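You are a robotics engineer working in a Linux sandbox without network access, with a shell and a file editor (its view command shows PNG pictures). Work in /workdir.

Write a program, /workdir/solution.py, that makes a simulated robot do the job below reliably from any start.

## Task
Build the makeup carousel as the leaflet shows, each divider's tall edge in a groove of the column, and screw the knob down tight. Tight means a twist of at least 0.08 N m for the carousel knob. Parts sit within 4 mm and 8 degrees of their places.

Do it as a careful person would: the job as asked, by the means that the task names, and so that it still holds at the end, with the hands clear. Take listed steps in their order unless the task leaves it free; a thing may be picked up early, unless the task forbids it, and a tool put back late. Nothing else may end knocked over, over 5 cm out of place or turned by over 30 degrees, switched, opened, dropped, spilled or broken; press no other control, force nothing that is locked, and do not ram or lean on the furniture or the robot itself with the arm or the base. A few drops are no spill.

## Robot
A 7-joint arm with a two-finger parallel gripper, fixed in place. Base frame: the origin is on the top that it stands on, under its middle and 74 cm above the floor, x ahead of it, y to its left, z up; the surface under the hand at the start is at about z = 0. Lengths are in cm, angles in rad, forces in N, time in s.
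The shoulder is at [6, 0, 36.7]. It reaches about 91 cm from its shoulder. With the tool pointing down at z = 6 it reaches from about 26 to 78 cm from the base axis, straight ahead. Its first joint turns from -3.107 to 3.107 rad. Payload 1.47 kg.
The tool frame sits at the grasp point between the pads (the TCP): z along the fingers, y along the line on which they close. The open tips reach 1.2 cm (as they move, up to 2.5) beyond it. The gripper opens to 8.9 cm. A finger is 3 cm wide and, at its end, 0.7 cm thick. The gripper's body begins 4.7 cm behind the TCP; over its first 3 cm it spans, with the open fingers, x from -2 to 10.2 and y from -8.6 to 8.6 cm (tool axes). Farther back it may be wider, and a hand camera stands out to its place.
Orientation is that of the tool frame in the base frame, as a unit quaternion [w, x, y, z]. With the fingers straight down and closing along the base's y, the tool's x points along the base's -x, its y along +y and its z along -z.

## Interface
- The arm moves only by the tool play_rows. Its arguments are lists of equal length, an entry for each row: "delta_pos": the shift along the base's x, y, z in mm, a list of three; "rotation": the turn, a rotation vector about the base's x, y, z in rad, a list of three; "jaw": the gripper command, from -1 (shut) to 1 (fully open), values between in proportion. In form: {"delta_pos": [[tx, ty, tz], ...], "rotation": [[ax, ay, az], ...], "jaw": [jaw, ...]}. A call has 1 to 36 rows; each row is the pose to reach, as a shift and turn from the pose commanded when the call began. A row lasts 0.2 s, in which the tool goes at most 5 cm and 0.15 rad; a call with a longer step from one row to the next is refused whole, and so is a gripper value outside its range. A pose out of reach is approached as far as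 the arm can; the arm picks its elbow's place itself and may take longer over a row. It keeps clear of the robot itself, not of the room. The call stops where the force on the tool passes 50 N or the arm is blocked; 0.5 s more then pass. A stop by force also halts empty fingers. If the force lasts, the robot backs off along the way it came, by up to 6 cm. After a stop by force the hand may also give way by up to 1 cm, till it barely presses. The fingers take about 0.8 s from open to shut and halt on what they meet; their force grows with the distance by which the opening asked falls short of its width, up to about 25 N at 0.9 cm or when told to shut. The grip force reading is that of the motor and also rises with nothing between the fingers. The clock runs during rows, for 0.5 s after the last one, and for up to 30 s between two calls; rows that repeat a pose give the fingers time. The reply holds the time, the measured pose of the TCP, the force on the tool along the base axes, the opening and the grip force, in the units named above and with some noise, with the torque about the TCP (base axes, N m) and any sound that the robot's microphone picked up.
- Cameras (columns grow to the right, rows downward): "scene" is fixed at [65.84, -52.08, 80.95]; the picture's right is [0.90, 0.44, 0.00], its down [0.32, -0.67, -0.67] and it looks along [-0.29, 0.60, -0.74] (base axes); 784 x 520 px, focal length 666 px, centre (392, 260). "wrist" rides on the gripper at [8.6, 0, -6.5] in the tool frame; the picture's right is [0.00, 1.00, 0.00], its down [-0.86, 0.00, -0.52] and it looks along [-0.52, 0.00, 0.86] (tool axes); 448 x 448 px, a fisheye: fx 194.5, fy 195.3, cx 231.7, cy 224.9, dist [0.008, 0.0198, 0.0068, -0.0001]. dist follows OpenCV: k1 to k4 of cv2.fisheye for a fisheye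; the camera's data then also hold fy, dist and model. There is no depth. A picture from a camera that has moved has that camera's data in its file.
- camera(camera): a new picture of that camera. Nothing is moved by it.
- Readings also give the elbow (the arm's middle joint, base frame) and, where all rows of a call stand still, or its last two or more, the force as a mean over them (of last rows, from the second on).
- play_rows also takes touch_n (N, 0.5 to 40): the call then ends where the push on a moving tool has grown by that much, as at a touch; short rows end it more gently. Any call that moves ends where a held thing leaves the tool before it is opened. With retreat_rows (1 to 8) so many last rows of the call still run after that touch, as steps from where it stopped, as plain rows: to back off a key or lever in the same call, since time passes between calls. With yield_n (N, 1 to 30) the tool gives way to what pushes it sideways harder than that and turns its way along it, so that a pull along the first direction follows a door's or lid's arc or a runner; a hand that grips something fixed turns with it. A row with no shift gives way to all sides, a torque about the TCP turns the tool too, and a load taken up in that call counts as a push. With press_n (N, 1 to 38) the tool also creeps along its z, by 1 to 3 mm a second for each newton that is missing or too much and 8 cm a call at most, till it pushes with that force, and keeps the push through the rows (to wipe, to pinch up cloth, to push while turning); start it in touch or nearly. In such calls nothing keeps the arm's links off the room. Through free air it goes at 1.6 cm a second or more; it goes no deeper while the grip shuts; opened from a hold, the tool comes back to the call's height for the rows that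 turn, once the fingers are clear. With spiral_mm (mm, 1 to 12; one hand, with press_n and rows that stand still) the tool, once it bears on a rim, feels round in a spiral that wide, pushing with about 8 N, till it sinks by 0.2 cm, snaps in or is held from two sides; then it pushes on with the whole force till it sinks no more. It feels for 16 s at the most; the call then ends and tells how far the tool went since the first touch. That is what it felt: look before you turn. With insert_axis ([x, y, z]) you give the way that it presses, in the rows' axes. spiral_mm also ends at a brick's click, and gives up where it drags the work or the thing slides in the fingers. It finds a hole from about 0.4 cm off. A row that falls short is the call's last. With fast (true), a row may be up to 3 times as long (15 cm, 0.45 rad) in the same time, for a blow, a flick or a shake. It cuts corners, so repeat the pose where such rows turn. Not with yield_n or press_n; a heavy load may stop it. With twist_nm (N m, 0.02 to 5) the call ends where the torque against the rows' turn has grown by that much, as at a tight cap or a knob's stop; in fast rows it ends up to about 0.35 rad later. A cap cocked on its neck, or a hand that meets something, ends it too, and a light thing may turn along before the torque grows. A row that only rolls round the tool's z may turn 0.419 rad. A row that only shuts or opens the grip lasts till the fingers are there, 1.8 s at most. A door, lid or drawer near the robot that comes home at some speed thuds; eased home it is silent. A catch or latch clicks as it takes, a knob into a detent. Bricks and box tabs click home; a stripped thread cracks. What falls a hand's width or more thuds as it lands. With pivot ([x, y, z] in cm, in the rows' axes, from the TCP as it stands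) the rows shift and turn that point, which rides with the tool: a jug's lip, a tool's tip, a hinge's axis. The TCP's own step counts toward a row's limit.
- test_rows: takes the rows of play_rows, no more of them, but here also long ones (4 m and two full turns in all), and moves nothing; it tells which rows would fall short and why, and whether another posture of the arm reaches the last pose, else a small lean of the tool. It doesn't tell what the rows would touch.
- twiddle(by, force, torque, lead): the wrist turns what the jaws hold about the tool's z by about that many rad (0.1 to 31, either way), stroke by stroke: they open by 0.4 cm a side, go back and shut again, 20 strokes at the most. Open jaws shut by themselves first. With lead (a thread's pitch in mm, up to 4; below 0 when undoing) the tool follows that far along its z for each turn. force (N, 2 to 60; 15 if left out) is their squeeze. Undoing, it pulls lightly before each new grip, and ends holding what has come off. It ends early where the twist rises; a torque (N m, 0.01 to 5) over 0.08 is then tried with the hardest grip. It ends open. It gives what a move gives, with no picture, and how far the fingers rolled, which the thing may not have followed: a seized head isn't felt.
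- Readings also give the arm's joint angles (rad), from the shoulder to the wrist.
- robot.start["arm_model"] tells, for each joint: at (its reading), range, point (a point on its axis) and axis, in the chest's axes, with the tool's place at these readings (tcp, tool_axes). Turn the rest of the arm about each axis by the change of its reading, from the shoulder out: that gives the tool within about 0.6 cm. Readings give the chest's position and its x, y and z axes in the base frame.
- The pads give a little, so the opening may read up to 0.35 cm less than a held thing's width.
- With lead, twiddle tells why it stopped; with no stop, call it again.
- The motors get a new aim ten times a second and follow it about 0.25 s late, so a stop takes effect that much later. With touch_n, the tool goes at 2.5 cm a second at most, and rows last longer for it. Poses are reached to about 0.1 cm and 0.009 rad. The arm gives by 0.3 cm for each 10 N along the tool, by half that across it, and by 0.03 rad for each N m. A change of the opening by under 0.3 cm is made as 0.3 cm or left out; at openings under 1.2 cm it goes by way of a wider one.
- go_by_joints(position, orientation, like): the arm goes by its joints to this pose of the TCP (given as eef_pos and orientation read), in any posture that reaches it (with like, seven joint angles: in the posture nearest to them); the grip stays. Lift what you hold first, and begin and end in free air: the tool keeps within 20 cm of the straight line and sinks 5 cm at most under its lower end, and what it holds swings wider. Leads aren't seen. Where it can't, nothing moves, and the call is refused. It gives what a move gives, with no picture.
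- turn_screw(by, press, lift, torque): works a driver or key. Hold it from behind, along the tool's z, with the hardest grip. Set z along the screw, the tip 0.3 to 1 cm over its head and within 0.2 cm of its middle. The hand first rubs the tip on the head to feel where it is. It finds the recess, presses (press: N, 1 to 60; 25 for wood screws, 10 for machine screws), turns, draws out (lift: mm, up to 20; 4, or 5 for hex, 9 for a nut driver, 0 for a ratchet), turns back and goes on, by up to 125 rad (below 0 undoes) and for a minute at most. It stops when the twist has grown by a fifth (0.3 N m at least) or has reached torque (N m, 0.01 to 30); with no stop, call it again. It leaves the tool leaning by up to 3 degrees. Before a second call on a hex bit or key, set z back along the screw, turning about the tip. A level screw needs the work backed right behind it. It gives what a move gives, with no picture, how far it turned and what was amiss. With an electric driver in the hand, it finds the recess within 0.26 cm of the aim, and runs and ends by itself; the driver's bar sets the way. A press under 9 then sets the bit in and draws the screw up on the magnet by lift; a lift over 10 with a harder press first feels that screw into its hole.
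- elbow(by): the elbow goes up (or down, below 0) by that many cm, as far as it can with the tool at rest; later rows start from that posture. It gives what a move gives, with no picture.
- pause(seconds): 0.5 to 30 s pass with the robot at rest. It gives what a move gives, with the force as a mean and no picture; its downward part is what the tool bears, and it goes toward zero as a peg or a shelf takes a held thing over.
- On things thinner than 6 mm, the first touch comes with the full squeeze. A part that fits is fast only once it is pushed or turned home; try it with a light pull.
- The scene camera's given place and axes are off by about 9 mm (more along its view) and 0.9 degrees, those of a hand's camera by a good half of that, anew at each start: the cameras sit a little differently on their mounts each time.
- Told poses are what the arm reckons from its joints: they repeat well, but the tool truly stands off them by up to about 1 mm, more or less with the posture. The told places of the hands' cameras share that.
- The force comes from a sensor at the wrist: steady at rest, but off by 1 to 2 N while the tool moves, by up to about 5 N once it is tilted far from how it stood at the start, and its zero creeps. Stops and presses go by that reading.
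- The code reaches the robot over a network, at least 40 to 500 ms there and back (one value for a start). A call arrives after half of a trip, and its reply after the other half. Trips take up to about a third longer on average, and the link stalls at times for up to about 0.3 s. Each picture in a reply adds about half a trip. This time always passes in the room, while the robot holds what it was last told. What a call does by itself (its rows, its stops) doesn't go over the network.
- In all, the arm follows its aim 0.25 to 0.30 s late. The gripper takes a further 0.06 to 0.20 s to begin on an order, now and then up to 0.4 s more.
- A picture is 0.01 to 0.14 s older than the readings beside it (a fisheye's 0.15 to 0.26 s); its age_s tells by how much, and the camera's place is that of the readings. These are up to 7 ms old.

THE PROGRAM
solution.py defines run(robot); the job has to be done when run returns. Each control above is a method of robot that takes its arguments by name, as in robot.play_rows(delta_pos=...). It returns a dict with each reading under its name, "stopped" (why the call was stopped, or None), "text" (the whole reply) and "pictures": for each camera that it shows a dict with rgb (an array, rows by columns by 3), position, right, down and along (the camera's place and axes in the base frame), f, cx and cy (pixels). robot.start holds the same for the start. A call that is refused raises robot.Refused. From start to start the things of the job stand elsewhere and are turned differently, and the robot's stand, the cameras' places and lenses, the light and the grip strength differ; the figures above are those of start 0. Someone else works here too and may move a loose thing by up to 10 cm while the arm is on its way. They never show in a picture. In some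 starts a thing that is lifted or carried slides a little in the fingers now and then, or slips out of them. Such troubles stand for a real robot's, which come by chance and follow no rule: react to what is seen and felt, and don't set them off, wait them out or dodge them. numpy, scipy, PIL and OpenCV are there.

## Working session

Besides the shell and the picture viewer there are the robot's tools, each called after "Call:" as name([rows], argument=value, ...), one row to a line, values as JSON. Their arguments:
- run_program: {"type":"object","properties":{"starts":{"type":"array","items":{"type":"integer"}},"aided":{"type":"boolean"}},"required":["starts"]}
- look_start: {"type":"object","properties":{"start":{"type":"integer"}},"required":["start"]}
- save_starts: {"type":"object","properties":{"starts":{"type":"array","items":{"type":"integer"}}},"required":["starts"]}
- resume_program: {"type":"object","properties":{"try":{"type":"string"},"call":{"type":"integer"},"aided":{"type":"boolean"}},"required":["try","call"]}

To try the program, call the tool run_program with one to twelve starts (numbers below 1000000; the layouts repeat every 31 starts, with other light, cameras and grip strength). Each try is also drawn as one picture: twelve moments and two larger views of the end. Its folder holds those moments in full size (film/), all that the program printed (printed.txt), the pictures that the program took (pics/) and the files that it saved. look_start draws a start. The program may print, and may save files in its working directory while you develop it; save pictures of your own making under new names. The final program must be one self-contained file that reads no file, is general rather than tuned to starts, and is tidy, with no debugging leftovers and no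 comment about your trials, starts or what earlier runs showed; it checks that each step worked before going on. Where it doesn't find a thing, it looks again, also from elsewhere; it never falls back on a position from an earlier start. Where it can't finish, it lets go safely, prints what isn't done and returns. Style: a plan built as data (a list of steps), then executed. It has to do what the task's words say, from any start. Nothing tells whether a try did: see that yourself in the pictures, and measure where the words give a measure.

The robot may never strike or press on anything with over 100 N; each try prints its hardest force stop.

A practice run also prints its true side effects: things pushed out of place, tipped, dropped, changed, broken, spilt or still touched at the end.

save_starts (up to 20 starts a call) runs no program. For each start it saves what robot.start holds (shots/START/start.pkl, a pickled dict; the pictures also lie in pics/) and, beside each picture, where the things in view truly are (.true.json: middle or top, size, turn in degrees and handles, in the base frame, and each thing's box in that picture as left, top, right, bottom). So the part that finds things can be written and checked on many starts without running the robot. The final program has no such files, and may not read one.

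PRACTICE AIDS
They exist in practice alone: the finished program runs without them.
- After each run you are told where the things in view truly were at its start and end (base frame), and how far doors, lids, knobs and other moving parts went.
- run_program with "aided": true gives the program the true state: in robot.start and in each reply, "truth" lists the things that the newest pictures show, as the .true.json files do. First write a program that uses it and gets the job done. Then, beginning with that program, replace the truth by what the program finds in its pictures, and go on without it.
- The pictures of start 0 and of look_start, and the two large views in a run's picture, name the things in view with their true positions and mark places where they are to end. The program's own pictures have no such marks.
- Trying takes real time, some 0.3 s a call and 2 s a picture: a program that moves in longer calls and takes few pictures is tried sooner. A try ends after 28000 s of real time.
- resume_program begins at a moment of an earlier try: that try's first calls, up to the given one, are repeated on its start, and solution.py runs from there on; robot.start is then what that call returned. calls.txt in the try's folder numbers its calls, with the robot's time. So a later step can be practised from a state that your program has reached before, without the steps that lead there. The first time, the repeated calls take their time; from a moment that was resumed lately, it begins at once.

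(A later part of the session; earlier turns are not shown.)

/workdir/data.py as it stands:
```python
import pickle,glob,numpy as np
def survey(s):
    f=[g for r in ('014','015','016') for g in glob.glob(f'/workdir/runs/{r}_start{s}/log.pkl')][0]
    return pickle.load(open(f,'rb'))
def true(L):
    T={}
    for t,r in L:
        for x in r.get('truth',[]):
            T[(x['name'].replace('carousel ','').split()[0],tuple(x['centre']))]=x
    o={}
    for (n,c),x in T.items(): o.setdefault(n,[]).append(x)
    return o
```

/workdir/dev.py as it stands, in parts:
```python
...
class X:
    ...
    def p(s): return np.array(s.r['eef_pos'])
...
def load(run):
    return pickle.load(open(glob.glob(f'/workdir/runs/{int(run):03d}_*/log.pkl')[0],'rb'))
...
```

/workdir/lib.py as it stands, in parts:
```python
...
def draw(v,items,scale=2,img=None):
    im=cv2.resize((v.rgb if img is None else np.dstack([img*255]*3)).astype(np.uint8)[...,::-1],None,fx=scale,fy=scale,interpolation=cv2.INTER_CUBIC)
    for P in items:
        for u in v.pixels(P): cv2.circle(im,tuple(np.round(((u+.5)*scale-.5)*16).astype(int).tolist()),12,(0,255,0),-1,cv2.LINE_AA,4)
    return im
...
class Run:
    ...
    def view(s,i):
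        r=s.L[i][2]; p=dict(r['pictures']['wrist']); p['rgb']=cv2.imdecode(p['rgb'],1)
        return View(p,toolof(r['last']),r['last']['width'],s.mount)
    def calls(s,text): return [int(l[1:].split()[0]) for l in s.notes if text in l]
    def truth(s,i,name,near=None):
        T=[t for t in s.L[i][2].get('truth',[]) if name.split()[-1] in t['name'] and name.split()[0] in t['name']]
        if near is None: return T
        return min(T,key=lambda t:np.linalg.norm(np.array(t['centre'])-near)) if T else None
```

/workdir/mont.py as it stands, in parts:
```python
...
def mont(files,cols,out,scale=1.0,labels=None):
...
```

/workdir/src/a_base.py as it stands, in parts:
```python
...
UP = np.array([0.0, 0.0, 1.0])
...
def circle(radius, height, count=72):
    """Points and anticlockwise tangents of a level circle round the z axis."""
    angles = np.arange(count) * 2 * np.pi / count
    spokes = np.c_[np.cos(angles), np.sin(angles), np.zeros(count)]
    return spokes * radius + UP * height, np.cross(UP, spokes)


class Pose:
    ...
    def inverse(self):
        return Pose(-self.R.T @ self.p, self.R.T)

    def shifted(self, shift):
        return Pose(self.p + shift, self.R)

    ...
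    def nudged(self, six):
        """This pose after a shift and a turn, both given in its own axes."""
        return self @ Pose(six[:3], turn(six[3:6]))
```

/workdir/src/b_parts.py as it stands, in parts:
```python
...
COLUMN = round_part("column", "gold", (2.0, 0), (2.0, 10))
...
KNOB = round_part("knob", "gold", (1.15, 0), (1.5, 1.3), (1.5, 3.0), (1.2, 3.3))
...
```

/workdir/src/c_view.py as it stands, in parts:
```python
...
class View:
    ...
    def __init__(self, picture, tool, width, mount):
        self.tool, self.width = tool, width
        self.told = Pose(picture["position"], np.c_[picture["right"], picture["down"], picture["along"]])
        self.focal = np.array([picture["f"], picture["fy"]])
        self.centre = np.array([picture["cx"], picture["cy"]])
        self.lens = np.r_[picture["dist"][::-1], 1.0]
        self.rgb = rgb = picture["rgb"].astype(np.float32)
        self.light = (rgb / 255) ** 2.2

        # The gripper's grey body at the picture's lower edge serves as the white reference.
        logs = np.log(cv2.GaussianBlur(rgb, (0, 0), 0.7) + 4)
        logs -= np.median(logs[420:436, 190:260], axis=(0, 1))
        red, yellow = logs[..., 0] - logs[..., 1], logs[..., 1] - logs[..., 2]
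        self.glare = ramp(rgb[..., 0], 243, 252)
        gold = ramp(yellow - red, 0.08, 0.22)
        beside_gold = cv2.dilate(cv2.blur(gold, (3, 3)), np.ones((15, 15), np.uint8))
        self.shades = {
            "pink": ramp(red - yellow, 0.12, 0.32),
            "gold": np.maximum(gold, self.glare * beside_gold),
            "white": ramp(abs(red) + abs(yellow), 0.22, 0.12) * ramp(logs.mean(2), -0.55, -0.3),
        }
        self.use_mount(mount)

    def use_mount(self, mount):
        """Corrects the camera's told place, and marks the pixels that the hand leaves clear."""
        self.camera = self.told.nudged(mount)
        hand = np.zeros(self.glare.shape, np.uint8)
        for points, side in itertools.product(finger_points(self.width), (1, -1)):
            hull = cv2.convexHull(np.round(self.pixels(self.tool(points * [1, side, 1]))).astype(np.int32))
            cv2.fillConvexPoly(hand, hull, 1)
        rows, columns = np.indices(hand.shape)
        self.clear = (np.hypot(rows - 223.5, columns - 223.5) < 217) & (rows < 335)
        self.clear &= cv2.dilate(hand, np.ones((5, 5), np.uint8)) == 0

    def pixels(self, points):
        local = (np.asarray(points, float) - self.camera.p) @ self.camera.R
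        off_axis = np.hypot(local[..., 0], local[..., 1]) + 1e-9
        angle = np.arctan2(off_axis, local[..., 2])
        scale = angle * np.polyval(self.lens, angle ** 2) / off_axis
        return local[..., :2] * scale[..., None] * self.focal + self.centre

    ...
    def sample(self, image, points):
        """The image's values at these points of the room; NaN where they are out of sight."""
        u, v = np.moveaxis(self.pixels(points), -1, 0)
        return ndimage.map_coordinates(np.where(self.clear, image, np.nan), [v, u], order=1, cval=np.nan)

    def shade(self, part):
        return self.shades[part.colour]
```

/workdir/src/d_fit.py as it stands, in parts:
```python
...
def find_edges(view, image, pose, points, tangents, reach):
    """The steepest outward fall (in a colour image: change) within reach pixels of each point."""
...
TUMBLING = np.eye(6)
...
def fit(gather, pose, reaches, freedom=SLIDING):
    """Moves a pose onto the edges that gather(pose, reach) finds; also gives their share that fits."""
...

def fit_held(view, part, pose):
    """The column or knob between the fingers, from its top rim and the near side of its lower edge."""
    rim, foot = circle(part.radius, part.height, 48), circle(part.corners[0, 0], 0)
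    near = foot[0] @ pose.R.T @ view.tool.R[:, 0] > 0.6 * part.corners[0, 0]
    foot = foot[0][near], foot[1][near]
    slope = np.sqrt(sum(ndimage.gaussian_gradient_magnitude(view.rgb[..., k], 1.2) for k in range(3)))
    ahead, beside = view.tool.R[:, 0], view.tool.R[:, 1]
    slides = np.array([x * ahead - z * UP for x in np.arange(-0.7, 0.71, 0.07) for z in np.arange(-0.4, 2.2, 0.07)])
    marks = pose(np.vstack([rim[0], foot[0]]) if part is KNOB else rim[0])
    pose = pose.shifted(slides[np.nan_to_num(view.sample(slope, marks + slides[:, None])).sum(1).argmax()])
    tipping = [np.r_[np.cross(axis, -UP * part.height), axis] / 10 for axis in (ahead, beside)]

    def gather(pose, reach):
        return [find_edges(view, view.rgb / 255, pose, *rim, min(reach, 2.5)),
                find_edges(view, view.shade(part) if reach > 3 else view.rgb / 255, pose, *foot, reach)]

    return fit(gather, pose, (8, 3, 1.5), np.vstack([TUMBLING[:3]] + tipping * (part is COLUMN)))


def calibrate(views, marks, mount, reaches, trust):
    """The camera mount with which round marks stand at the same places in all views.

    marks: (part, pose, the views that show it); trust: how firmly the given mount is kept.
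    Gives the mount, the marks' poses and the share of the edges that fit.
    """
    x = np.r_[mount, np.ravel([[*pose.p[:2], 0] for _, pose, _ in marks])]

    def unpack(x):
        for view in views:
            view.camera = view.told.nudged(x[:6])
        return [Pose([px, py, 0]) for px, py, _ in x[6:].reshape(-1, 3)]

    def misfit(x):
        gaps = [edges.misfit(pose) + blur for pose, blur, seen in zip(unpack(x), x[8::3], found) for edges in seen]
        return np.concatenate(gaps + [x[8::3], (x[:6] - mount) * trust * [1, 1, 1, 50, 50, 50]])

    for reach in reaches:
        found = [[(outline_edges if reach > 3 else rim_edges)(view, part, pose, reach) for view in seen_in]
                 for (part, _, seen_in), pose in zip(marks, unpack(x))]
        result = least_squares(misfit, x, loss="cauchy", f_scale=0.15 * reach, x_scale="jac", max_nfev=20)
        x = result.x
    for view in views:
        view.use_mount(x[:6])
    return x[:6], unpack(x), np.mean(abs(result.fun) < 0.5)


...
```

```bash
cd /workdir; python - <<'E'
from lib import *
M=pickle.load(open('tmp/mounts.pkl','rb'))
print(type(M)); 
A=np.array([np.ravel(M[k])[:6] for k in sorted(M)]) if isinstance(M,dict) else np.array(M)
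cam=Pose([8.671,-.082,-6.421],np.c_[[0,1,0],[-.85602,0,-.51696],[-.51696,0,.85602]])
print(np.sort([cam.nudged(a).p[2] for a in A]).round(1))
ims=[]
for s in range(40):
    st=pickle.load(open(f'shots/{s}/start.pkl','rb')); im=st['pictures']['wrist']['rgb']
    ims.append(im[330:448,190:260,::-1])
mont(ims,20,'tmp/o.png')
E
```

```text
<class 'dict'>
[-7.1 -7.1 -6.9 -6.9 -6.9 -6.8 -6.8 -6.8 -6.7 -6.7 -6.6 -6.6 -6.6 -6.5
 -6.4 -6.4 -6.3 -6.3 -6.3 -6.2 -6.1 -6.  -6.  -6.  -5.9 -5.9 -5.9 -5.8
 -5.6 -5.3 -5.1]
```

View /workdir/tmp/o.png

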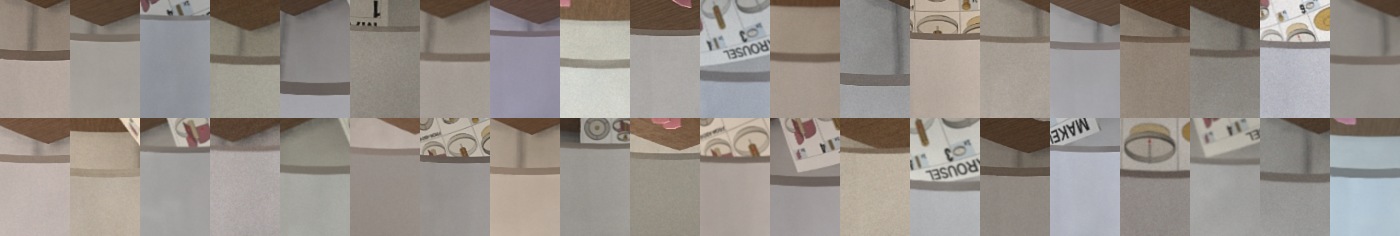

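```bash
cd /workdir; python - <<'E'
def sub(f,a,b):
    s=open(f).read(); assert a in s,(f,a); open(f,'w').write(s.replace(a,b))
sub('src/c_view.py','logs[420:436, 190:260]','logs[434:445, 195:255]')
sub('src/c_view.py','''        self.clear = (np.hypot(rows - 223.5, columns - 223.5) < 217) & (rows < 335)
''','''        body_edge = self.pixels(self.tool([3.8, 0, -4.6]))
        lowest = np.where(abs(columns - body_edge[0]) < 50, body_edge[1] - 8, 335)
        self.clear = (np.hypot(rows - 223.5, columns - 223.5) < 217) & (rows < lowest)
''')
s=open('src/d_fit.py').read()
a=s.index('def fit_held('); b=s.index('def calibrate(')
s=s[:a]+'''def fit_held(view, part, pose):
    """The column or knob between the fingers, from the far side of its top and the near side of its foot."""
    ahead = view.tool.R[:, 0]
    points, tangents = np.concatenate([circle(part.radius, part.height), circle(part.corners[0, 0], 0)], axis=1)
    outward = np.cross(tangents, UP)
    usable = outward @ pose.R.T @ ahead * np.where(points[:, 2] > 0, -1, 1) > 0.55
    points, tangents, outward = points[usable], tangents[usable], outward[usable]
    slides = np.array([x * ahead - z * UP for x in np.arange(-0.8, 0.81, 0.08) for z in np.arange(-0.4, 2.4, 0.08)])
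    gold = ndimage.gaussian_filter(view.shade(part), 1.5)
    inside, outside = (view.sample(gold, pose(points + step * outward) + slides[:, None]) for step in (-0.2, 0.2))
    pose = pose.shifted(slides[np.nansum(inside - outside, axis=1).argmax()])
    return fit(lambda pose, reach: [find_edges(view, view.shade(part), pose, points, tangents, reach)],
               pose, (3, 2), TUMBLING[:3])[0]


'''+s[b:]
open('src/d_fit.py','w').write(s)
E
cat > t.py <<'E'
from lib import *
np.set_printoptions(precision=2,suppress=True)
FL=np.diag([1.,-1,-1])
for part,z0,mid in ((COLUMN,9.5,5),(KNOB,3.7,1.65)):
  for s in (1,4,5,7,9,10,11,12):
    R=Run(f'020_start{s}'); o=''
    for i in R.calls('TRUEHELD '+part.name):
        v=R.view(i); t=R.truth(i,part.name)[0]; T=v.tool
        P=T@Pose([0,0,z0],FL)
        p=fit_held(v,part,P); inv=T.inverse()
        o+=f" | true {inv(t['centre'])-[0,0,z0-mid]} est {inv(p.p)-[0,0,z0]}"
    if o: print(s,part.name,o)
E
python t.py
```

```text
1 column  | true [-0.15 -0.01  0.57] est [-0.05  0.17  0.65] | true [-0.23 -0.09  0.54] est [-0.25  0.11  0.8 ]
4 column  | true [-0.09 -0.03 -0.02] est [-0.1   0.11  0.34] | true [-0.08 -0.05  0.08] est [-0.16  0.02  0.25]
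5 column  | true [-0.01  0.04 -0.01] est [-0.   -0.01  0.09] | true [-0.    0.    0.05] est [-0.11  0.13  0.1 ]
7 column  | true [0.06 0.   0.05] est [0.02 0.1  0.13] | true [ 0.05 -0.01  0.08] est [-0.17  0.08  0.26]
9 column  | true [ 0.02 -0.01  0.11] est [ 0.04 -0.03  0.41] | true [-0.02  0.01  0.06] est [0.03 0.02 0.26]
10 column  | true [ 0.04 -0.06 -0.05] est [0.03 0.04 0.22] | true [ 0.12 -0.07  0.04] est [-0.73  0.01  1.63]
11 column  | true [-0.02 -0.12  0.49] est [0.04 0.11 0.75] | true [-0.02 -0.06  0.45] est [-0.22  0.04  0.9 ]
12 column  | true [ 0.44 -0.06  0.21] est [ 0.04 -0.12  0.68] | true [0.43 0.02 0.21] est [-0.05 -0.09  0.73]
1 knob  | true [-0.1  -0.11 -0.02] est [ 0.23  0.07 -0.2 ] | true [-0.05 -0.02 -0.08] est [0.04 0.07 0.02]
4 knob  | true [-0.01 -0.03  0.01] est [ 0.11 -0.02  0.1 ]
5 knob  | true [-0.08  0.01 -0.03] est [ 0.3   0.   -0.18] | true [-0.02  0.01  0.04] est [ 0.25  0.03 -0.13]
7 knob  | true [ 0.03  0.04 -0.05] est [ 0.23  0.01 -0.21] | true [ 0.03  0.02 -0.12] est [-0.1  -0.01  0.05]
9 knob  | true [0.04 0.07 0.04] est [ 0.63  0.   -0.2 ]
10 knob  | true [-0.14  0.   -0.03] est [-0.33 -0.04  0.34] | true [-0.13 -0.14  0.  ] est [-0.37  0.05  0.29]
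12 knob  | true [0.01 0.02 0.12] est [ 0.2  -0.07  0.07] | true [0.02 0.01 0.11] est [ 0.02 -0.04  0.26]
```

```bash
cd /workdir; python - <<'E'
s=open('src/d_fit.py').read()
a=s.index('def fit_held('); b=s.index('def calibrate(')
s=s[:a]+'''def fit_held(view, part, pose):
    """The column or knob between the fingers, from its top rim and the near side of its lower edge."""
    ahead, beside = view.tool.R[:, 0], view.tool.R[:, 1]
    rim, foot = circle(part.radius, part.height, 48), np.array(circle(part.corners[0, 0], 0))
    foot = foot[:, foot[0] @ pose.R.T @ ahead > 0.6 * part.corners[0, 0]]
    slides = np.array([x * ahead - z * UP for x in np.arange(-0.8, 0.81, 0.07) for z in np.arange(-0.4, 2.4, 0.07)])

    def along(image, points):
        return np.nan_to_num(view.sample(image, pose(points) + slides[:, None])).mean(1)

    gold = ndimage.gaussian_filter(view.shade(part), 1.5)
    slope = np.sqrt(ndimage.gaussian_gradient_magnitude(view.rgb[..., 1], 1.2))
    far = rim[0][rim[0] @ pose.R.T @ ahead < -0.5 * part.radius]
    score = along(slope, rim[0]) + sum(along(gold, arc * [0.8, 0.8, 1]) - along(gold, arc * [1.2, 1.2, 1])
                                       for arc in (far, foot[0]))
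    tipping = [np.r_[np.cross(axis, -UP * part.height), axis] / 10 for axis in (ahead, beside)]

    def gather(pose, reach):
        return [find_edges(view, view.rgb / 255, pose, *rim, min(reach, 2.5)),
                find_edges(view, view.shade(part) if reach > 3 else view.rgb / 255, pose, *foot, reach)]

    freedom = np.vstack([TUMBLING[:3]] + tipping * (part is COLUMN))
    return fit(gather, pose.shifted(slides[score.argmax()]), (8, 3, 1.5), freedom)


'''+s[b:]
open('src/d_fit.py','w').write(s)
E
cat > t.py <<'E'
from lib import *
np.set_printoptions(precision=2,suppress=True)
FL=np.diag([1.,-1,-1]); ims=[]
for part,z0,mid in ((COLUMN,9.5,5),(KNOB,3.7,1.65)):
  for s in (1,4,5,7,9,10,11,12):
    R=Run(f'020_start{s}'); o=''
    for i in R.calls('TRUEHELD '+part.name):
        v=R.view(i); t=R.truth(i,part.name)[0]; T=v.tool
        P=T@Pose([0,0,z0],FL)
        p,sh=fit_held(v,part,P); inv=T.inverse()
        o+=f" | true {(inv(t['centre'])-[0,0,z0-mid])[::2]} est {inv(p([0,0,mid]))-[0,0,z0-mid]} {inv(p.p)[0]:.2f} {sh:.2f}"
        if part is KNOB and s in (9,10,7): ims.append(draw(v,[p(circle(part.radius,part.height,30)[0]),p(circle(part.corners[0,0],0,30)[0])],3)[660:1080,570:820])
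    if o: print(s,part.name[:3],o)
mont(ims,8,'tmp/o.png')
E
python t.py
```

```text
1 col  | true [-0.15  0.57] est [-0.09  0.02  0.71] -0.07 0.94 | true [-0.23  0.54] est [-0.13  0.    0.72] -0.12 0.98
4 col  | true [-0.09 -0.02] est [-0.01  0.05  0.28] -0.03 0.89 | true [-0.08  0.08] est [-0.03  0.02  0.29] -0.05 0.98
5 col  | true [-0.01 -0.01] est [0.02 0.03 0.18] 0.01 0.98 | true [-0.    0.05] est [0.02 0.03 0.17] 0.00 0.98
7 col  | true [0.06 0.05] est [ 0.07 -0.    0.12] 0.07 0.93 | true [0.05 0.08] est [ 0.06 -0.01  0.14] 0.05 0.98
9 col  | true [0.02 0.11] est [ 0.09 -0.01  0.38] 0.12 0.96 | true [-0.02  0.06] est [0.08 0.   0.38] 0.10 1.00
10 col  | true [ 0.04 -0.05] est [ 0.07 -0.01  0.29] 0.05 0.88 | true [0.12 0.04] est [0.05 0.02 0.28] 0.03 0.98
11 col  | true [-0.02  0.49] est [0.05 0.03 0.77] 0.03 0.95 | true [-0.02  0.45] est [0.03 0.01 0.76] -0.02 1.00
12 col  | true [0.44 0.21] est [ 0.38 -0.03  0.46] 0.19 0.89 | true [0.43 0.21] est [ 0.05 -0.05  0.69] 0.11 0.95
1 kno  | true [-0.1  -0.02] est [0.01 0.02 0.14] 0.01 0.88 | true [-0.05 -0.08] est [-0.06  0.03  0.21] -0.06 0.96
4 kno  | true [-0.01  0.01] est [-0.12  0.01  0.36] -0.12 0.91
5 kno  | true [-0.08 -0.03] est [-0.04  0.03  0.27] -0.04 0.90 | true [-0.02  0.04] est [0.01 0.03 0.25] 0.01 1.00
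7 kno  | true [ 0.03 -0.05] est [-0.04  0.02  0.01] -0.04 0.98 | true [ 0.03 -0.12] est [ 0.02  0.   -0.03] 0.02 0.97
9 kno  | true [0.04 0.04] est [0.32 0.02 0.16] 0.32 0.95
10 kno  | true [-0.14 -0.03] est [-0.37  0.04  0.4 ] -0.37 0.90 | true [-0.13  0.  ] est [-0.61  0.03  0.59] -0.61 0.86
12 kno  | true [0.01 0.12] est [ 0.02 -0.03  0.28] 0.02 0.96 | true [0.02 0.11] est [ 0.03 -0.04  0.3 ] 0.03 1.00
```

View /workdir/tmp/o.png

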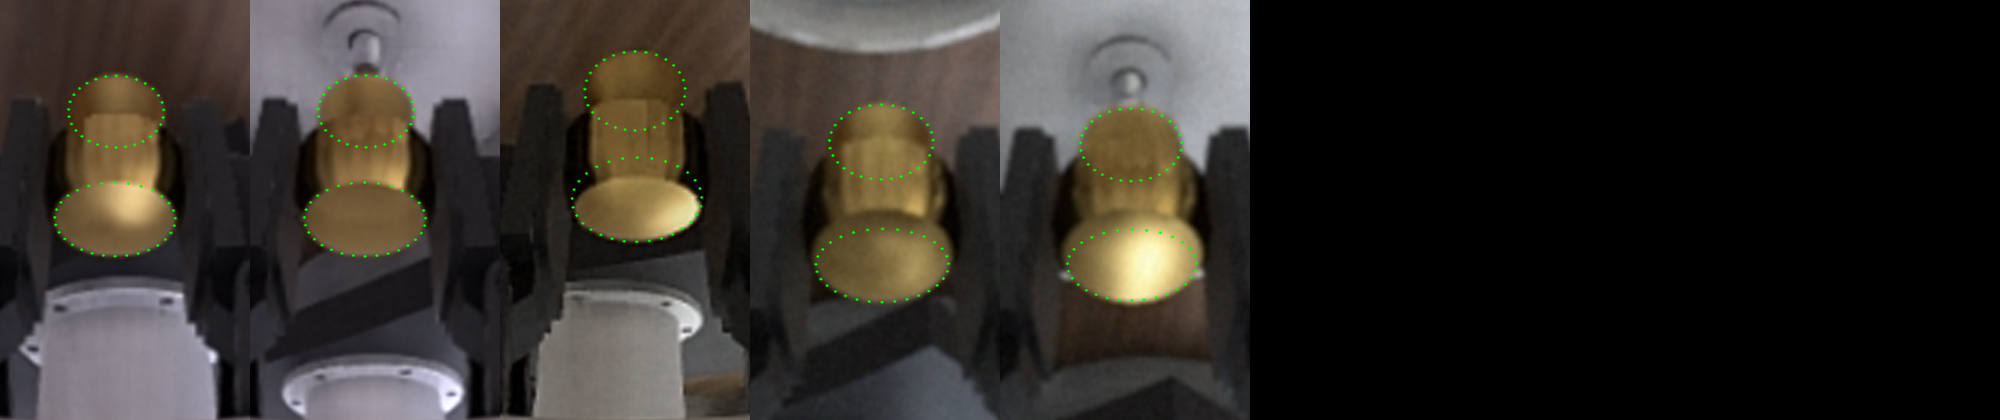

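```bash
cd /workdir && ls && wc -l src/*.py && cat src/a_base.py src/b_parts.py src/c_view.py
```

```text
__pycache__
build.py
data.py
dev.py
devlog.py
lib.py
mont.py
pics
pv.py
runs
shots
show.py
solution.py
src
start0
t.py
t1.py
t10.py
t11.py
t12.py
t13.py
t2.py
t3.py
t4.py
t5.py
t6.py
t7.py
t8.py
t9.py
tab.py
tmp
vis0.py
x1.py
x2.py
  102 src/a_base.py
   62 src/b_parts.py
   68 src/c_view.py
  194 src/d_fit.py
   72 src/e_search.py
  154 src/f_arm.py
   61 src/g_room.py
  269 src/h_job.py
  212 src/i_build.py
 1194 total
"""Builds the makeup carousel: large dish, column, three dividers, small dish, knob.

Everything is found with the wrist camera, whose mount is first calibrated on the round parts.
Lengths are in cm, angles in rad, forces in N. A part's frame has its origin in the middle of its
underside and z up; a divider's origin is the lower end of its tall edge, with x along the plate.
"""
import itertools
from dataclasses import dataclass

import cv2
import numpy as np
from scipy import ndimage
from scipy.optimize import least_squares
from scipy.spatial.transform import Rotation

UP = np.array([0.0, 0.0, 1.0])
SHOULDER = np.array([6.0, 0.0, 36.7])


class Trouble(Exception):
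    """Something did not turn out as intended."""


class Slipped(Trouble):
    """The held part has left the fingers."""


# ---------------------------------------------------------------- geometry

def wrap(angle):
    return (angle + np.pi) % (2 * np.pi) - np.pi


def heading(angle):
    return np.array([np.cos(angle), np.sin(angle), 0.0])


def turn(vector):
    return Rotation.from_rotvec(vector).as_matrix()


def turn_between(first, second):
    return Rotation.from_matrix(second @ first.T).as_rotvec()


def flat(vector):
    return float(np.hypot(vector[0], vector[1]))


def bearing(point):
    return np.arctan2(point[1] - SHOULDER[1], point[0] - SHOULDER[0])


def pointing_down(yaw, pitch=0.0):
    """Tool axes with x along yaw; a positive pitch swings the fingers toward x."""
    return turn(UP * yaw) @ np.diag([1.0, -1.0, -1.0]) @ turn([0, pitch, 0])


def circle(radius, height, count=72):
    """Points and anticlockwise tangents of a level circle round the z axis."""
    angles = np.arange(count) * 2 * np.pi / count
    spokes = np.c_[np.cos(angles), np.sin(angles), np.zeros(count)]
    return spokes * radius + UP * height, np.cross(UP, spokes)


class Pose:
    def __init__(self, position=(0, 0, 0), axes=None):
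        self.p = np.array(position, float)
        self.R = np.eye(3) if axes is None else np.array(axes, float)

    @staticmethod
    def upright(x, y, z=0.0, yaw=0.0):
        return Pose([x, y, z], turn(UP * yaw))

    @property
    def yaw(self):
        """Direction of x over the table, taken from y so that a pitch leaves it alone."""
        return np.arctan2(self.R[1, 1], self.R[0, 1]) - np.copysign(np.pi / 2, self.R[2, 2])

    def __matmul__(self, other):
        return Pose(self.p + self.R @ other.p, self.R @ other.R)

    def __call__(self, points):
        return np.asarray(points, float) @ self.R.T + self.p

    def inverse(self):
        return Pose(-self.R.T @ self.p, self.R.T)

    def shifted(self, shift):
        return Pose(self.p + shift, self.R)

    def at_height(self, z):
        return Pose([self.p[0], self.p[1], z], self.R)

    def moved(self, six):
        """This pose after a shift and a turn on the spot, both given in the base's axes."""
        return Pose(self.p + six[:3], turn(six[3:]) @ self.R)

    def nudged(self, six):
        """This pose after a shift and a turn, both given in its own axes."""
        return self @ Pose(six[:3], turn(six[3:6]))


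# ---------------------------------------------------------------- the parts

@dataclass(eq=False)
class Part:
    name: str
    colour: str
    corners: np.ndarray     # of its convex hull
    radius: float = 0.0     # of its top edge, if it is round
    height: float = 0.0

    @property
    def middle(self):
        return (self.corners.min(0) + self.corners.max(0)) / 2


def round_part(name, colour, *rings):
    corners = np.vstack([circle(radius, height, 36)[0] for radius, height in rings])
    return Part(name, colour, corners, *rings[-1])


def flat_part(name, colour, profile, thickness):
    corners = np.array([(x, y, z) for x, z in profile for y in (-thickness / 2, thickness / 2)])
    return Part(name, colour, corners, height=corners[:, 2].max())


FOOT = round_part("foot", "gold", (7.55, 0), (7.55, 0.6))
LARGE_DISH = round_part("large dish", "white", (9.5, 0), (9.5, 2.8))
COLUMN = round_part("column", "gold", (2.0, 0), (2.0, 10))
SMALL_DISH = round_part("small dish", "white", (6.1, 0), (6.1, 2.4))
KNOB = round_part("knob", "gold", (1.15, 0), (1.5, 1.3), (1.5, 3.0), (1.2, 3.3))
DIVIDER = flat_part("divider", "pink", [(0, 0), (8.2, 0), (8.2, 5.0), (8.0, 6.1), (7.5, 7.1), (6.7, 7.9),
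                                        (5.7, 8.45), (2.5, 9.6), (0, 9.6)], 0.4)
LEAFLET = Part("leaflet", "white", np.array([(0, -21, 0), (0, 21, 0), (13.4, 21, 26.5), (13.4, -21, 26.5)]))

ROD_TIP = round_part("rod", "steel", (0.3, 14.3))
GROOVES = np.radians([0, 120, -120])
SLOT_FLOOR = 0.6        # of the block in which the dividers stand


def box_points(low, high):
    ticks = [np.linspace(a, b, int(np.ceil((b - a) / 2.2)) + 1) for a, b in zip(low, high)]
    return np.stack(np.meshgrid(*ticks), -1).reshape(-1, 3)


def finger_points(width):
    """The tip, the root and the links of one finger at that opening, in the tool's frame."""
    half, back = width / 2, 1.25 * (width / 8.9) ** 3
    return [box_points([-1.5, half, 0.5 - back], [1.5, half + 0.7, 2.45 - back]),
            box_points([-1.5, half, -2.5 - back], [1.5, half + 1.5, 0.6 - back]),
            box_points([-1.8, half, -6], [1.8, max(half + 4.2, 5), -2.2 - back])]


def hand_points(width):
    """Points that fill the fingers, the gripper, the camera and the wrist, in the tool's frame."""
    finger = np.vstack(finger_points(width))
    return np.vstack([finger, finger * [1, -1, 1],
                      box_points([-3.5, -5.5, -13], [3.5, 5.5, -4.7]),
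                      box_points([-5.5, -2.5, -13], [-3.5, 2.5, -8]),
                      box_points([4, -3, -11], [12, 3, -5.3]),
                      box_points([-4.5, -4.5, -25], [4.5, 4.5, -15])])


# ---------------------------------------------------------------- pictures

def ramp(values, low, high):
    return np.clip((values - low) / (high - low), 0, 1).astype(np.float32)


class View:
    """One wrist picture: its fisheye geometry and how much each pixel has the parts' colours."""

    def __init__(self, picture, tool, width, mount):
        self.tool, self.width = tool, width
        self.told = Pose(picture["position"], np.c_[picture["right"], picture["down"], picture["along"]])
        self.focal = np.array([picture["f"], picture["fy"]])
        self.centre = np.array([picture["cx"], picture["cy"]])
        self.lens = np.r_[picture["dist"][::-1], 1.0]
        self.rgb = rgb = picture["rgb"].astype(np.float32)
        self.light = (rgb / 255) ** 2.2

        # The gripper's grey body at the picture's lower edge serves as the white reference.
        logs = np.log(cv2.GaussianBlur(rgb, (0, 0), 0.7) + 4)
        logs -= np.median(logs[434:445, 195:255], axis=(0, 1))
        red, yellow = logs[..., 0] - logs[..., 1], logs[..., 1] - logs[..., 2]
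        self.glare = ramp(rgb[..., 0], 243, 252)
        gold = ramp(yellow - red, 0.08, 0.22)
        beside_gold = cv2.dilate(cv2.blur(gold, (3, 3)), np.ones((15, 15), np.uint8))
        self.shades = {
            "pink": ramp(red - yellow, 0.12, 0.32),
            "gold": np.maximum(gold, self.glare * beside_gold),
            "white": ramp(abs(red) + abs(yellow), 0.22, 0.12) * ramp(logs.mean(2), -0.55, -0.3),
        }
        self.use_mount(mount)

    def use_mount(self, mount):
        """Corrects the camera's told place, and marks the pixels that the hand leaves clear."""
        self.camera = self.told.nudged(mount)
        hand = np.zeros(self.glare.shape, np.uint8)
        for points, side in itertools.product(finger_points(self.width), (1, -1)):
            hull = cv2.convexHull(np.round(self.pixels(self.tool(points * [1, side, 1]))).astype(np.int32))
            cv2.fillConvexPoly(hand, hull, 1)
        rows, columns = np.indices(hand.shape)
        body_edge = self.pixels(self.tool([3.8, 0, -4.6]))
        lowest = np.where(abs(columns - body_edge[0]) < 50, body_edge[1] - 8, 335)
        self.clear = (np.hypot(rows - 223.5, columns - 223.5) < 217) & (rows < lowest)
        self.clear &= cv2.dilate(hand, np.ones((5, 5), np.uint8)) == 0

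    def pixels(self, points):
        local = (np.asarray(points, float) - self.camera.p) @ self.camera.R
        off_axis = np.hypot(local[..., 0], local[..., 1]) + 1e-9
        angle = np.arctan2(off_axis, local[..., 2])
        scale = angle * np.polyval(self.lens, angle ** 2) / off_axis
        return local[..., :2] * scale[..., None] * self.focal + self.centre

    def rays(self, pixels):
        plane = (np.asarray(pixels, float) - self.centre) / self.focal
        angle = bent = np.linalg.norm(plane, axis=-1, keepdims=True) + 1e-9
        for _ in range(12):
            angle = bent / np.polyval(self.lens, angle ** 2)
        return np.concatenate([plane * np.sin(angle) / bent, np.cos(angle)], -1) @ self.camera.R.T

    def sample(self, image, points):
        """The image's values at these points of the room; NaN where they are out of sight."""
        u, v = np.moveaxis(self.pixels(points), -1, 0)
        return ndimage.map_coordinates(np.where(self.clear, image, np.nan), [v, u], order=1, cval=np.nan)

    def shade(self, part):
        return self.shades[part.colour]
```

```bash
cd /workdir && cat src/d_fit.py src/e_search.py
```

```text
# ---------------------------------------------------------------- fitting shapes to pictures

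@dataclass
class Edges:
    """Points of a model, and where a picture shows the edges that belong to them."""
    view: View
    points: np.ndarray
    found: np.ndarray
    normals: np.ndarray

    def misfit(self, pose):
        return ((self.view.pixels(pose(self.points)) - self.found) * self.normals).sum(1)


def find_edges(view, image, pose, points, tangents, reach):
    """The steepest outward fall (in a colour image: change) within reach pixels of each point."""
    at = view.pixels(pose(points))
    normals = (view.pixels(pose(points + 0.01 * tangents)) - at)[:, ::-1] * [-1, 1]
    normals /= np.linalg.norm(normals, axis=1, keepdims=True) + 1e-12
    steps = np.arange(-reach - 1, reach + 1.01, 0.25)
    probes = (at[:, None] + steps[:, None] * normals[:, None]).astype(np.float32)
    slope = 4 * ndimage.gaussian_filter1d(cv2.remap(image, probes, None, cv2.INTER_CUBIC), 2, axis=1, order=1)
    slope = np.linalg.norm(slope, axis=2) if image.ndim == 3 else -slope
    peak = np.argmax(slope[:, 4:-4], axis=1) + 4
    before, top, after = (slope[np.arange(len(at)), peak + k] for k in (-1, 0, 1))
    offset = steps[peak] + 0.125 * (before - after) / np.minimum(before - 2 * top + after, -1e-9)
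    good = (top >= np.maximum(before, after)) & (top > max(0.25 * np.percentile(top, 70), 0.006))
    good &= view.sample(view.glare, pose(points)) >= 0
    return Edges(view, points[good], (at + offset[:, None] * normals)[good], normals[good])


def outline(view, part, pose):
    """Points and tangents, in the part's frame, along its silhouette."""
    sights = pose(part.corners) - view.camera.p
    ahead = sights.mean(0) / np.linalg.norm(sights.mean(0))
    right = np.cross(ahead, [0.6, 0.7, 0.39])
    plane = sights @ np.c_[right, np.cross(ahead, right)] / (sights @ ahead)[:, None]
    ring = part.corners[cv2.convexHull(100 * plane.astype(np.float32), clockwise=True, returnPoints=False)[:, 0]]
    sides = np.roll(ring, -1, axis=0) - ring
    lengths = np.linalg.norm(view.pixels(pose(ring + sides)) - view.pixels(pose(ring)), axis=1)
    marks = np.arange(0.5, 80) / 80 * lengths.sum()
    side = np.searchsorted(np.cumsum(lengths), marks)
    share = 1 - (np.cumsum(lengths)[side] - marks) / lengths[side]
    return ring[side] + share[:, None] * sides[side], sides[side] / np.linalg.norm(sides[side], axis=1)[:, None]


# The ways in which a fitted thing may move: rows of a shift and a turn, in the base's axes.
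TUMBLING = np.eye(6)
FLOATING = TUMBLING[[0, 1, 2, 5]]
SLIDING = TUMBLING[[0, 1, 5]]


def fit(gather, pose, reaches, freedom=SLIDING):
    """Moves a pose onto the edges that gather(pose, reach) finds; also gives their share that fits."""
    share = 0.0
    for reach in reaches:
        found = gather(pose, reach)
        if sum(len(edges.points) for edges in found) < 8:
            return pose, 0.0

        def misfit(x):
            moved, blur = pose.moved(x[1:] @ freedom), 0.6 * np.tanh(x[0])
            return np.concatenate([edges.misfit(moved) + blur for edges in found] + [x[:1], 0.2 * x[1:]])

        result = least_squares(misfit, np.zeros(1 + len(freedom)), loss="cauchy", f_scale=0.2 * reach, max_nfev=15)
        pose, share = pose.moved(result.x[1:] @ freedom), np.mean(abs(result.fun) < 0.6)
    return pose, share


def outline_edges(view, part, pose, reach):
    return find_edges(view, view.shade(part), pose, *outline(view, part, pose), reach)


def fit_outline(views, part, pose, freedom=SLIDING, reaches=(8, 4, 2)):
    return fit(lambda pose, reach: [outline_edges(view, part, pose, reach) for view in views], pose, reaches, freedom)[0]


def likeness(views, part, pose):
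    """1 where the part's colour fills its silhouette and ends there, 0 or less where nothing shows."""
    scores = []
    for view in views:
        shape = np.zeros(view.clear.shape, np.uint8)
        corners = view.pixels(pose(outline(view, part, pose)[0]))
        cv2.fillPoly(shape, [np.round(corners * 16).astype(np.int32)], 1, shift=4)
        near, far = (cv2.dilate(shape, np.ones((size, size), np.uint8)) for size in (3, 9))
        body, border = (shape > 0) & view.clear, (far > near) & view.clear
        if body.sum() > 0.4 * shape.sum() and border.any():
            scores.append(view.shade(part)[body].mean() - view.shade(part)[border].mean())
    return np.mean(scores) if scores else 0.0


def rim_edges(view, part, pose, reach):
    """Edges of a round part's top rim, where that stands out against what lies below."""
    points, tangents = circle(part.radius, part.height, 90 if part.radius > 3 else 30)
    if part.colour == "white":
        usable = ((pose.inverse()(view.camera.p) - points) * np.cross(tangents, UP)).sum(1) < 0
    else:
        usable = ~(view.sample(view.glare, pose(points * [0.95, 0.95, 1])) > 0.5) | (part is not FOOT)
    channel = view.light[..., 1 if part.colour == "gold" else 2].copy()
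    return find_edges(view, channel, pose, points[usable], tangents[usable], reach)


def fit_rim(view, part, pose, freedom=SLIDING):
    return fit(lambda pose, reach: [rim_edges(view, part, pose, reach)], pose, (3, 1.5), freedom)


def column_marks():
    """Points and tangents along the column's top rim and the sides of its grooves; one is along x."""
    rim, along_rim = circle(COLUMN.radius, COLUMN.height, 60)
    sides = np.array([(r, y, COLUMN.height) for r in np.linspace(1.05, 1.85, 8) for y in (-0.23, 0.23)])
    points = np.vstack([rim[2:19], sides])
    tangents = np.vstack([along_rim[2:19], np.tile([1.0, 0, 0], (len(sides), 1))])
    turns = [turn(UP * angle).T for angle in GROOVES]
    return np.vstack([points @ each for each in turns]), np.vstack([tangents @ each for each in turns])


def fit_column(view, pose):
    """The column's exact place and the direction of its grooves, seen from above."""
    if pose.p[2] < 1:
        spoke = np.array([(r, 0, COLUMN.height) for r in np.linspace(1.1, 1.8, 6)])
        tries = [pose.moved([0, 0, 0, 0, 0, angle]) for angle in np.arange(-1.05, 1.05, 0.05)]
        spokes = np.vstack([spoke @ turn(UP * angle).T for angle in GROOVES])
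        pose = min(tries, key=lambda guess: np.nansum(view.sample(view.rgb[..., 1], guess(spokes))))
    return fit(lambda pose, reach: [find_edges(view, view.light, pose, *column_marks(), reach)], pose, (2.5, 1.5, 1.5))


def fit_held(view, part, pose):
    """The column or knob between the fingers, from its top rim and the near side of its lower edge."""
    ahead, beside = view.tool.R[:, 0], view.tool.R[:, 1]
    rim, foot = circle(part.radius, part.height, 48), np.array(circle(part.corners[0, 0], 0))
    foot = foot[:, foot[0] @ pose.R.T @ ahead > 0.6 * part.corners[0, 0]]
    slides = np.array([x * ahead - z * UP for x in np.arange(-0.8, 0.81, 0.07) for z in np.arange(-0.4, 2.4, 0.07)])

    def along(image, points):
        return np.nan_to_num(view.sample(image, pose(points) + slides[:, None])).mean(1)

    gold = ndimage.gaussian_filter(view.shade(part), 1.5)
    slope = np.sqrt(ndimage.gaussian_gradient_magnitude(view.rgb[..., 1], 1.2))
    far = rim[0][rim[0] @ pose.R.T @ ahead < -0.5 * part.radius]
    score = along(slope, rim[0]) + sum(along(gold, arc * [0.8, 0.8, 1]) - along(gold, arc * [1.2, 1.2, 1])
                                       for arc in (far, foot[0]))
    tipping = [np.r_[np.cross(axis, -UP * part.height), axis] / 10 for axis in (ahead, beside)]

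    def gather(pose, reach):
        return [find_edges(view, view.rgb / 255, pose, *rim, min(reach, 2.5)),
                find_edges(view, view.shade(part) if reach > 3 else view.rgb / 255, pose, *foot, reach)]

    freedom = np.vstack([TUMBLING[:3]] + tipping * (part is COLUMN))
    return fit(gather, pose.shifted(slides[score.argmax()]), (8, 3, 1.5), freedom)


def calibrate(views, marks, mount, reaches, trust):
    """The camera mount with which round marks stand at the same places in all views.

    marks: (part, pose, the views that show it); trust: how firmly the given mount is kept.
    Gives the mount, the marks' poses and the share of the edges that fit.
    """
    x = np.r_[mount, np.ravel([[*pose.p[:2], 0] for _, pose, _ in marks])]

    def unpack(x):
        for view in views:
            view.camera = view.told.nudged(x[:6])
        return [Pose([px, py, 0]) for px, py, _ in x[6:].reshape(-1, 3)]

    def misfit(x):
        gaps = [edges.misfit(pose) + blur for pose, blur, seen in zip(unpack(x), x[8::3], found) for edges in seen]
        return np.concatenate(gaps + [x[8::3], (x[:6] - mount) * trust * [1, 1, 1, 50, 50, 50]])

    for reach in reaches:
        found = [[(outline_edges if reach > 3 else rim_edges)(view, part, pose, reach) for view in seen_in]
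                 for (part, _, seen_in), pose in zip(marks, unpack(x))]
        result = least_squares(misfit, x, loss="cauchy", f_scale=0.15 * reach, x_scale="jac", max_nfev=20)
        x = result.x
    for view in views:
        view.use_mount(x[:6])
    return x[:6], unpack(x), np.mean(abs(result.fun) < 0.5)


def find_hole(view, expected):
    """The ray to the middle of the dark hole that lies near the expected point, or None."""
    column, row = np.round(view.pixels(expected)).astype(int)
    grey = view.light.mean(2)
    smooth = ndimage.gaussian_filter(grey, 1.2)
    floor = cv2.morphologyEx(smooth, cv2.MORPH_CLOSE, cv2.getStructuringElement(cv2.MORPH_ELLIPSE, (21, 21)))
    rows, columns = np.indices(grey.shape)
    depth = (1 - smooth / (floor + 1e-4)) * (np.hypot(rows - row, columns - column) < 30)
    depth *= cv2.blur(view.shades["white"], (21, 21)) > 0.5
    if depth.max() < 0.35:
        return None
    labels, _ = ndimage.label(depth > depth.max() / 2)
    hole = ndimage.binary_dilation(labels == labels.flat[depth.argmax()], iterations=2)
    return view.rays(ndimage.center_of_mass(np.clip(depth - 0.3 * depth.max(), 0, None) * hole)[::-1])


# ---------------------------------------------------------------- searching the table

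GRID_STEP = 0.4


def table_map(views, part, centre, span, height):
    """A grid over the table, and per view how much each of its points has the part's colour."""
    ticks = np.arange(-span, span, GRID_STEP)
    grid = np.stack(np.meshgrid(ticks + centre[0], ticks + centre[1], [height]), -1)[:, :, 0]
    return grid, np.ma.masked_invalid([view.sample(view.shade(part), grid) for view in views])


def blobs(views, part, centre, span, height):
    """Middle, long direction and area of each patch in which most views see the part's colour."""
    grid, seen = table_map(views, part, centre, span, height)
    agreed = (seen.mean(0).filled(0) > 0.75) & (seen.count(0) >= min(2, len(views)))
    labels, count = ndimage.label(agreed, np.ones((3, 3)))
    for label in range(1, count + 1):
        points = grid[labels == label][:, :2]
        if len(points) >= 5:
            long_way = np.linalg.eigh(np.cov(points.T))[1][:, 1]
            yield points.mean(0), np.arctan2(long_way[1], long_way[0]), len(points) * GRID_STEP ** 2


def round_guesses(views, part, centre, span, base=0.0):
    """Upright poses at the places where a disc of the part's size and colour stands out best."""
    grid, seen = table_map(views, part, centre, span, base + part.height / 2)
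    distance = GRID_STEP * np.hypot(*np.mgrid[-32:33, -32:33])
    body = (distance > part.radius - 4.3) & (distance < 0.9 * part.radius)
    border = (distance > part.radius + 1) & (distance < part.radius + 2.5)
    colour = np.ma.masked_where(seen.count(0) < min(2, len(views)), seen.mean(0))
    score = (cv2.filter2D(colour.filled(0), -1, body / body.sum(), borderType=cv2.BORDER_CONSTANT)
             - cv2.filter2D(colour.filled(0.5), -1, border / border.sum()))
    peaks = (score == ndimage.maximum_filter(score, 9)) & (score > 0.25)
    return [Pose([x, y, base]) for x, y, _ in grid[peaks][np.argsort(-score[peaks])[:6]]]


def divider_guesses(views, centre, span):
    for middle, direction, area in blobs(views, DIVIDER, centre, span, 5.0):
        if area < 25:
            for yaw in (direction, direction + np.pi):
                yield Pose.upright(*middle, SLOT_FLOOR, yaw) @ Pose([-4.1, 0, 0])


def best_matches(views, part, guesses):
    """The guesses, fitted, that look like the part: best first, and one for each place."""
    fitted = [fit_outline(views, part, guess) for guess in guesses]
    matches = []
    for score, pose in sorted(((likeness(views, part, pose), pose) for pose in fitted), key=lambda pair: -pair[0]):
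        if score > 0.45 and all(flat(pose(part.middle) - other(part.middle)) > 3 for other in matches):
            matches.append(pose)
    return matches


def find_leaflet(views, centre, span):
    """Finds the leaflet by its lower edge: white behind it, bare table before it and beside it."""
    grid, seen = table_map(views, LEAFLET, centre, span, 1.0)
    white = (seen.mean(0) - 0.5).filled(0).astype(np.float32)
    y, x = GRID_STEP * np.mgrid[-72:73, -72:73]
    best = (-np.inf, None)
    for yaw in np.arange(0, 2 * np.pi, 0.05):
        behind, beside = x * np.cos(yaw) + y * np.sin(yaw), abs(y * np.cos(yaw) - x * np.sin(yaw))
        face = (beside < 20.5) & (behind > 0.5) & (behind < 4)
        front = (beside < 21) & (behind < -0.5) & (behind > -3)
        ends = (beside > 22) & (beside < 27) & (behind > 0) & (behind < 3)
        kernel = face / face.sum() - 0.6 * front / front.sum() - 0.4 * ends / ends.sum()
        score = cv2.filter2D(white, -1, kernel.astype(np.float32), borderType=cv2.BORDER_CONSTANT)
        if score.max() > best[0]:
            best = (score.max(), Pose.upright(*grid[np.unravel_index(score.argmax(), score.shape)][:2], 0, yaw))
    return best[1] if best[0] > 0.55 else None
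```

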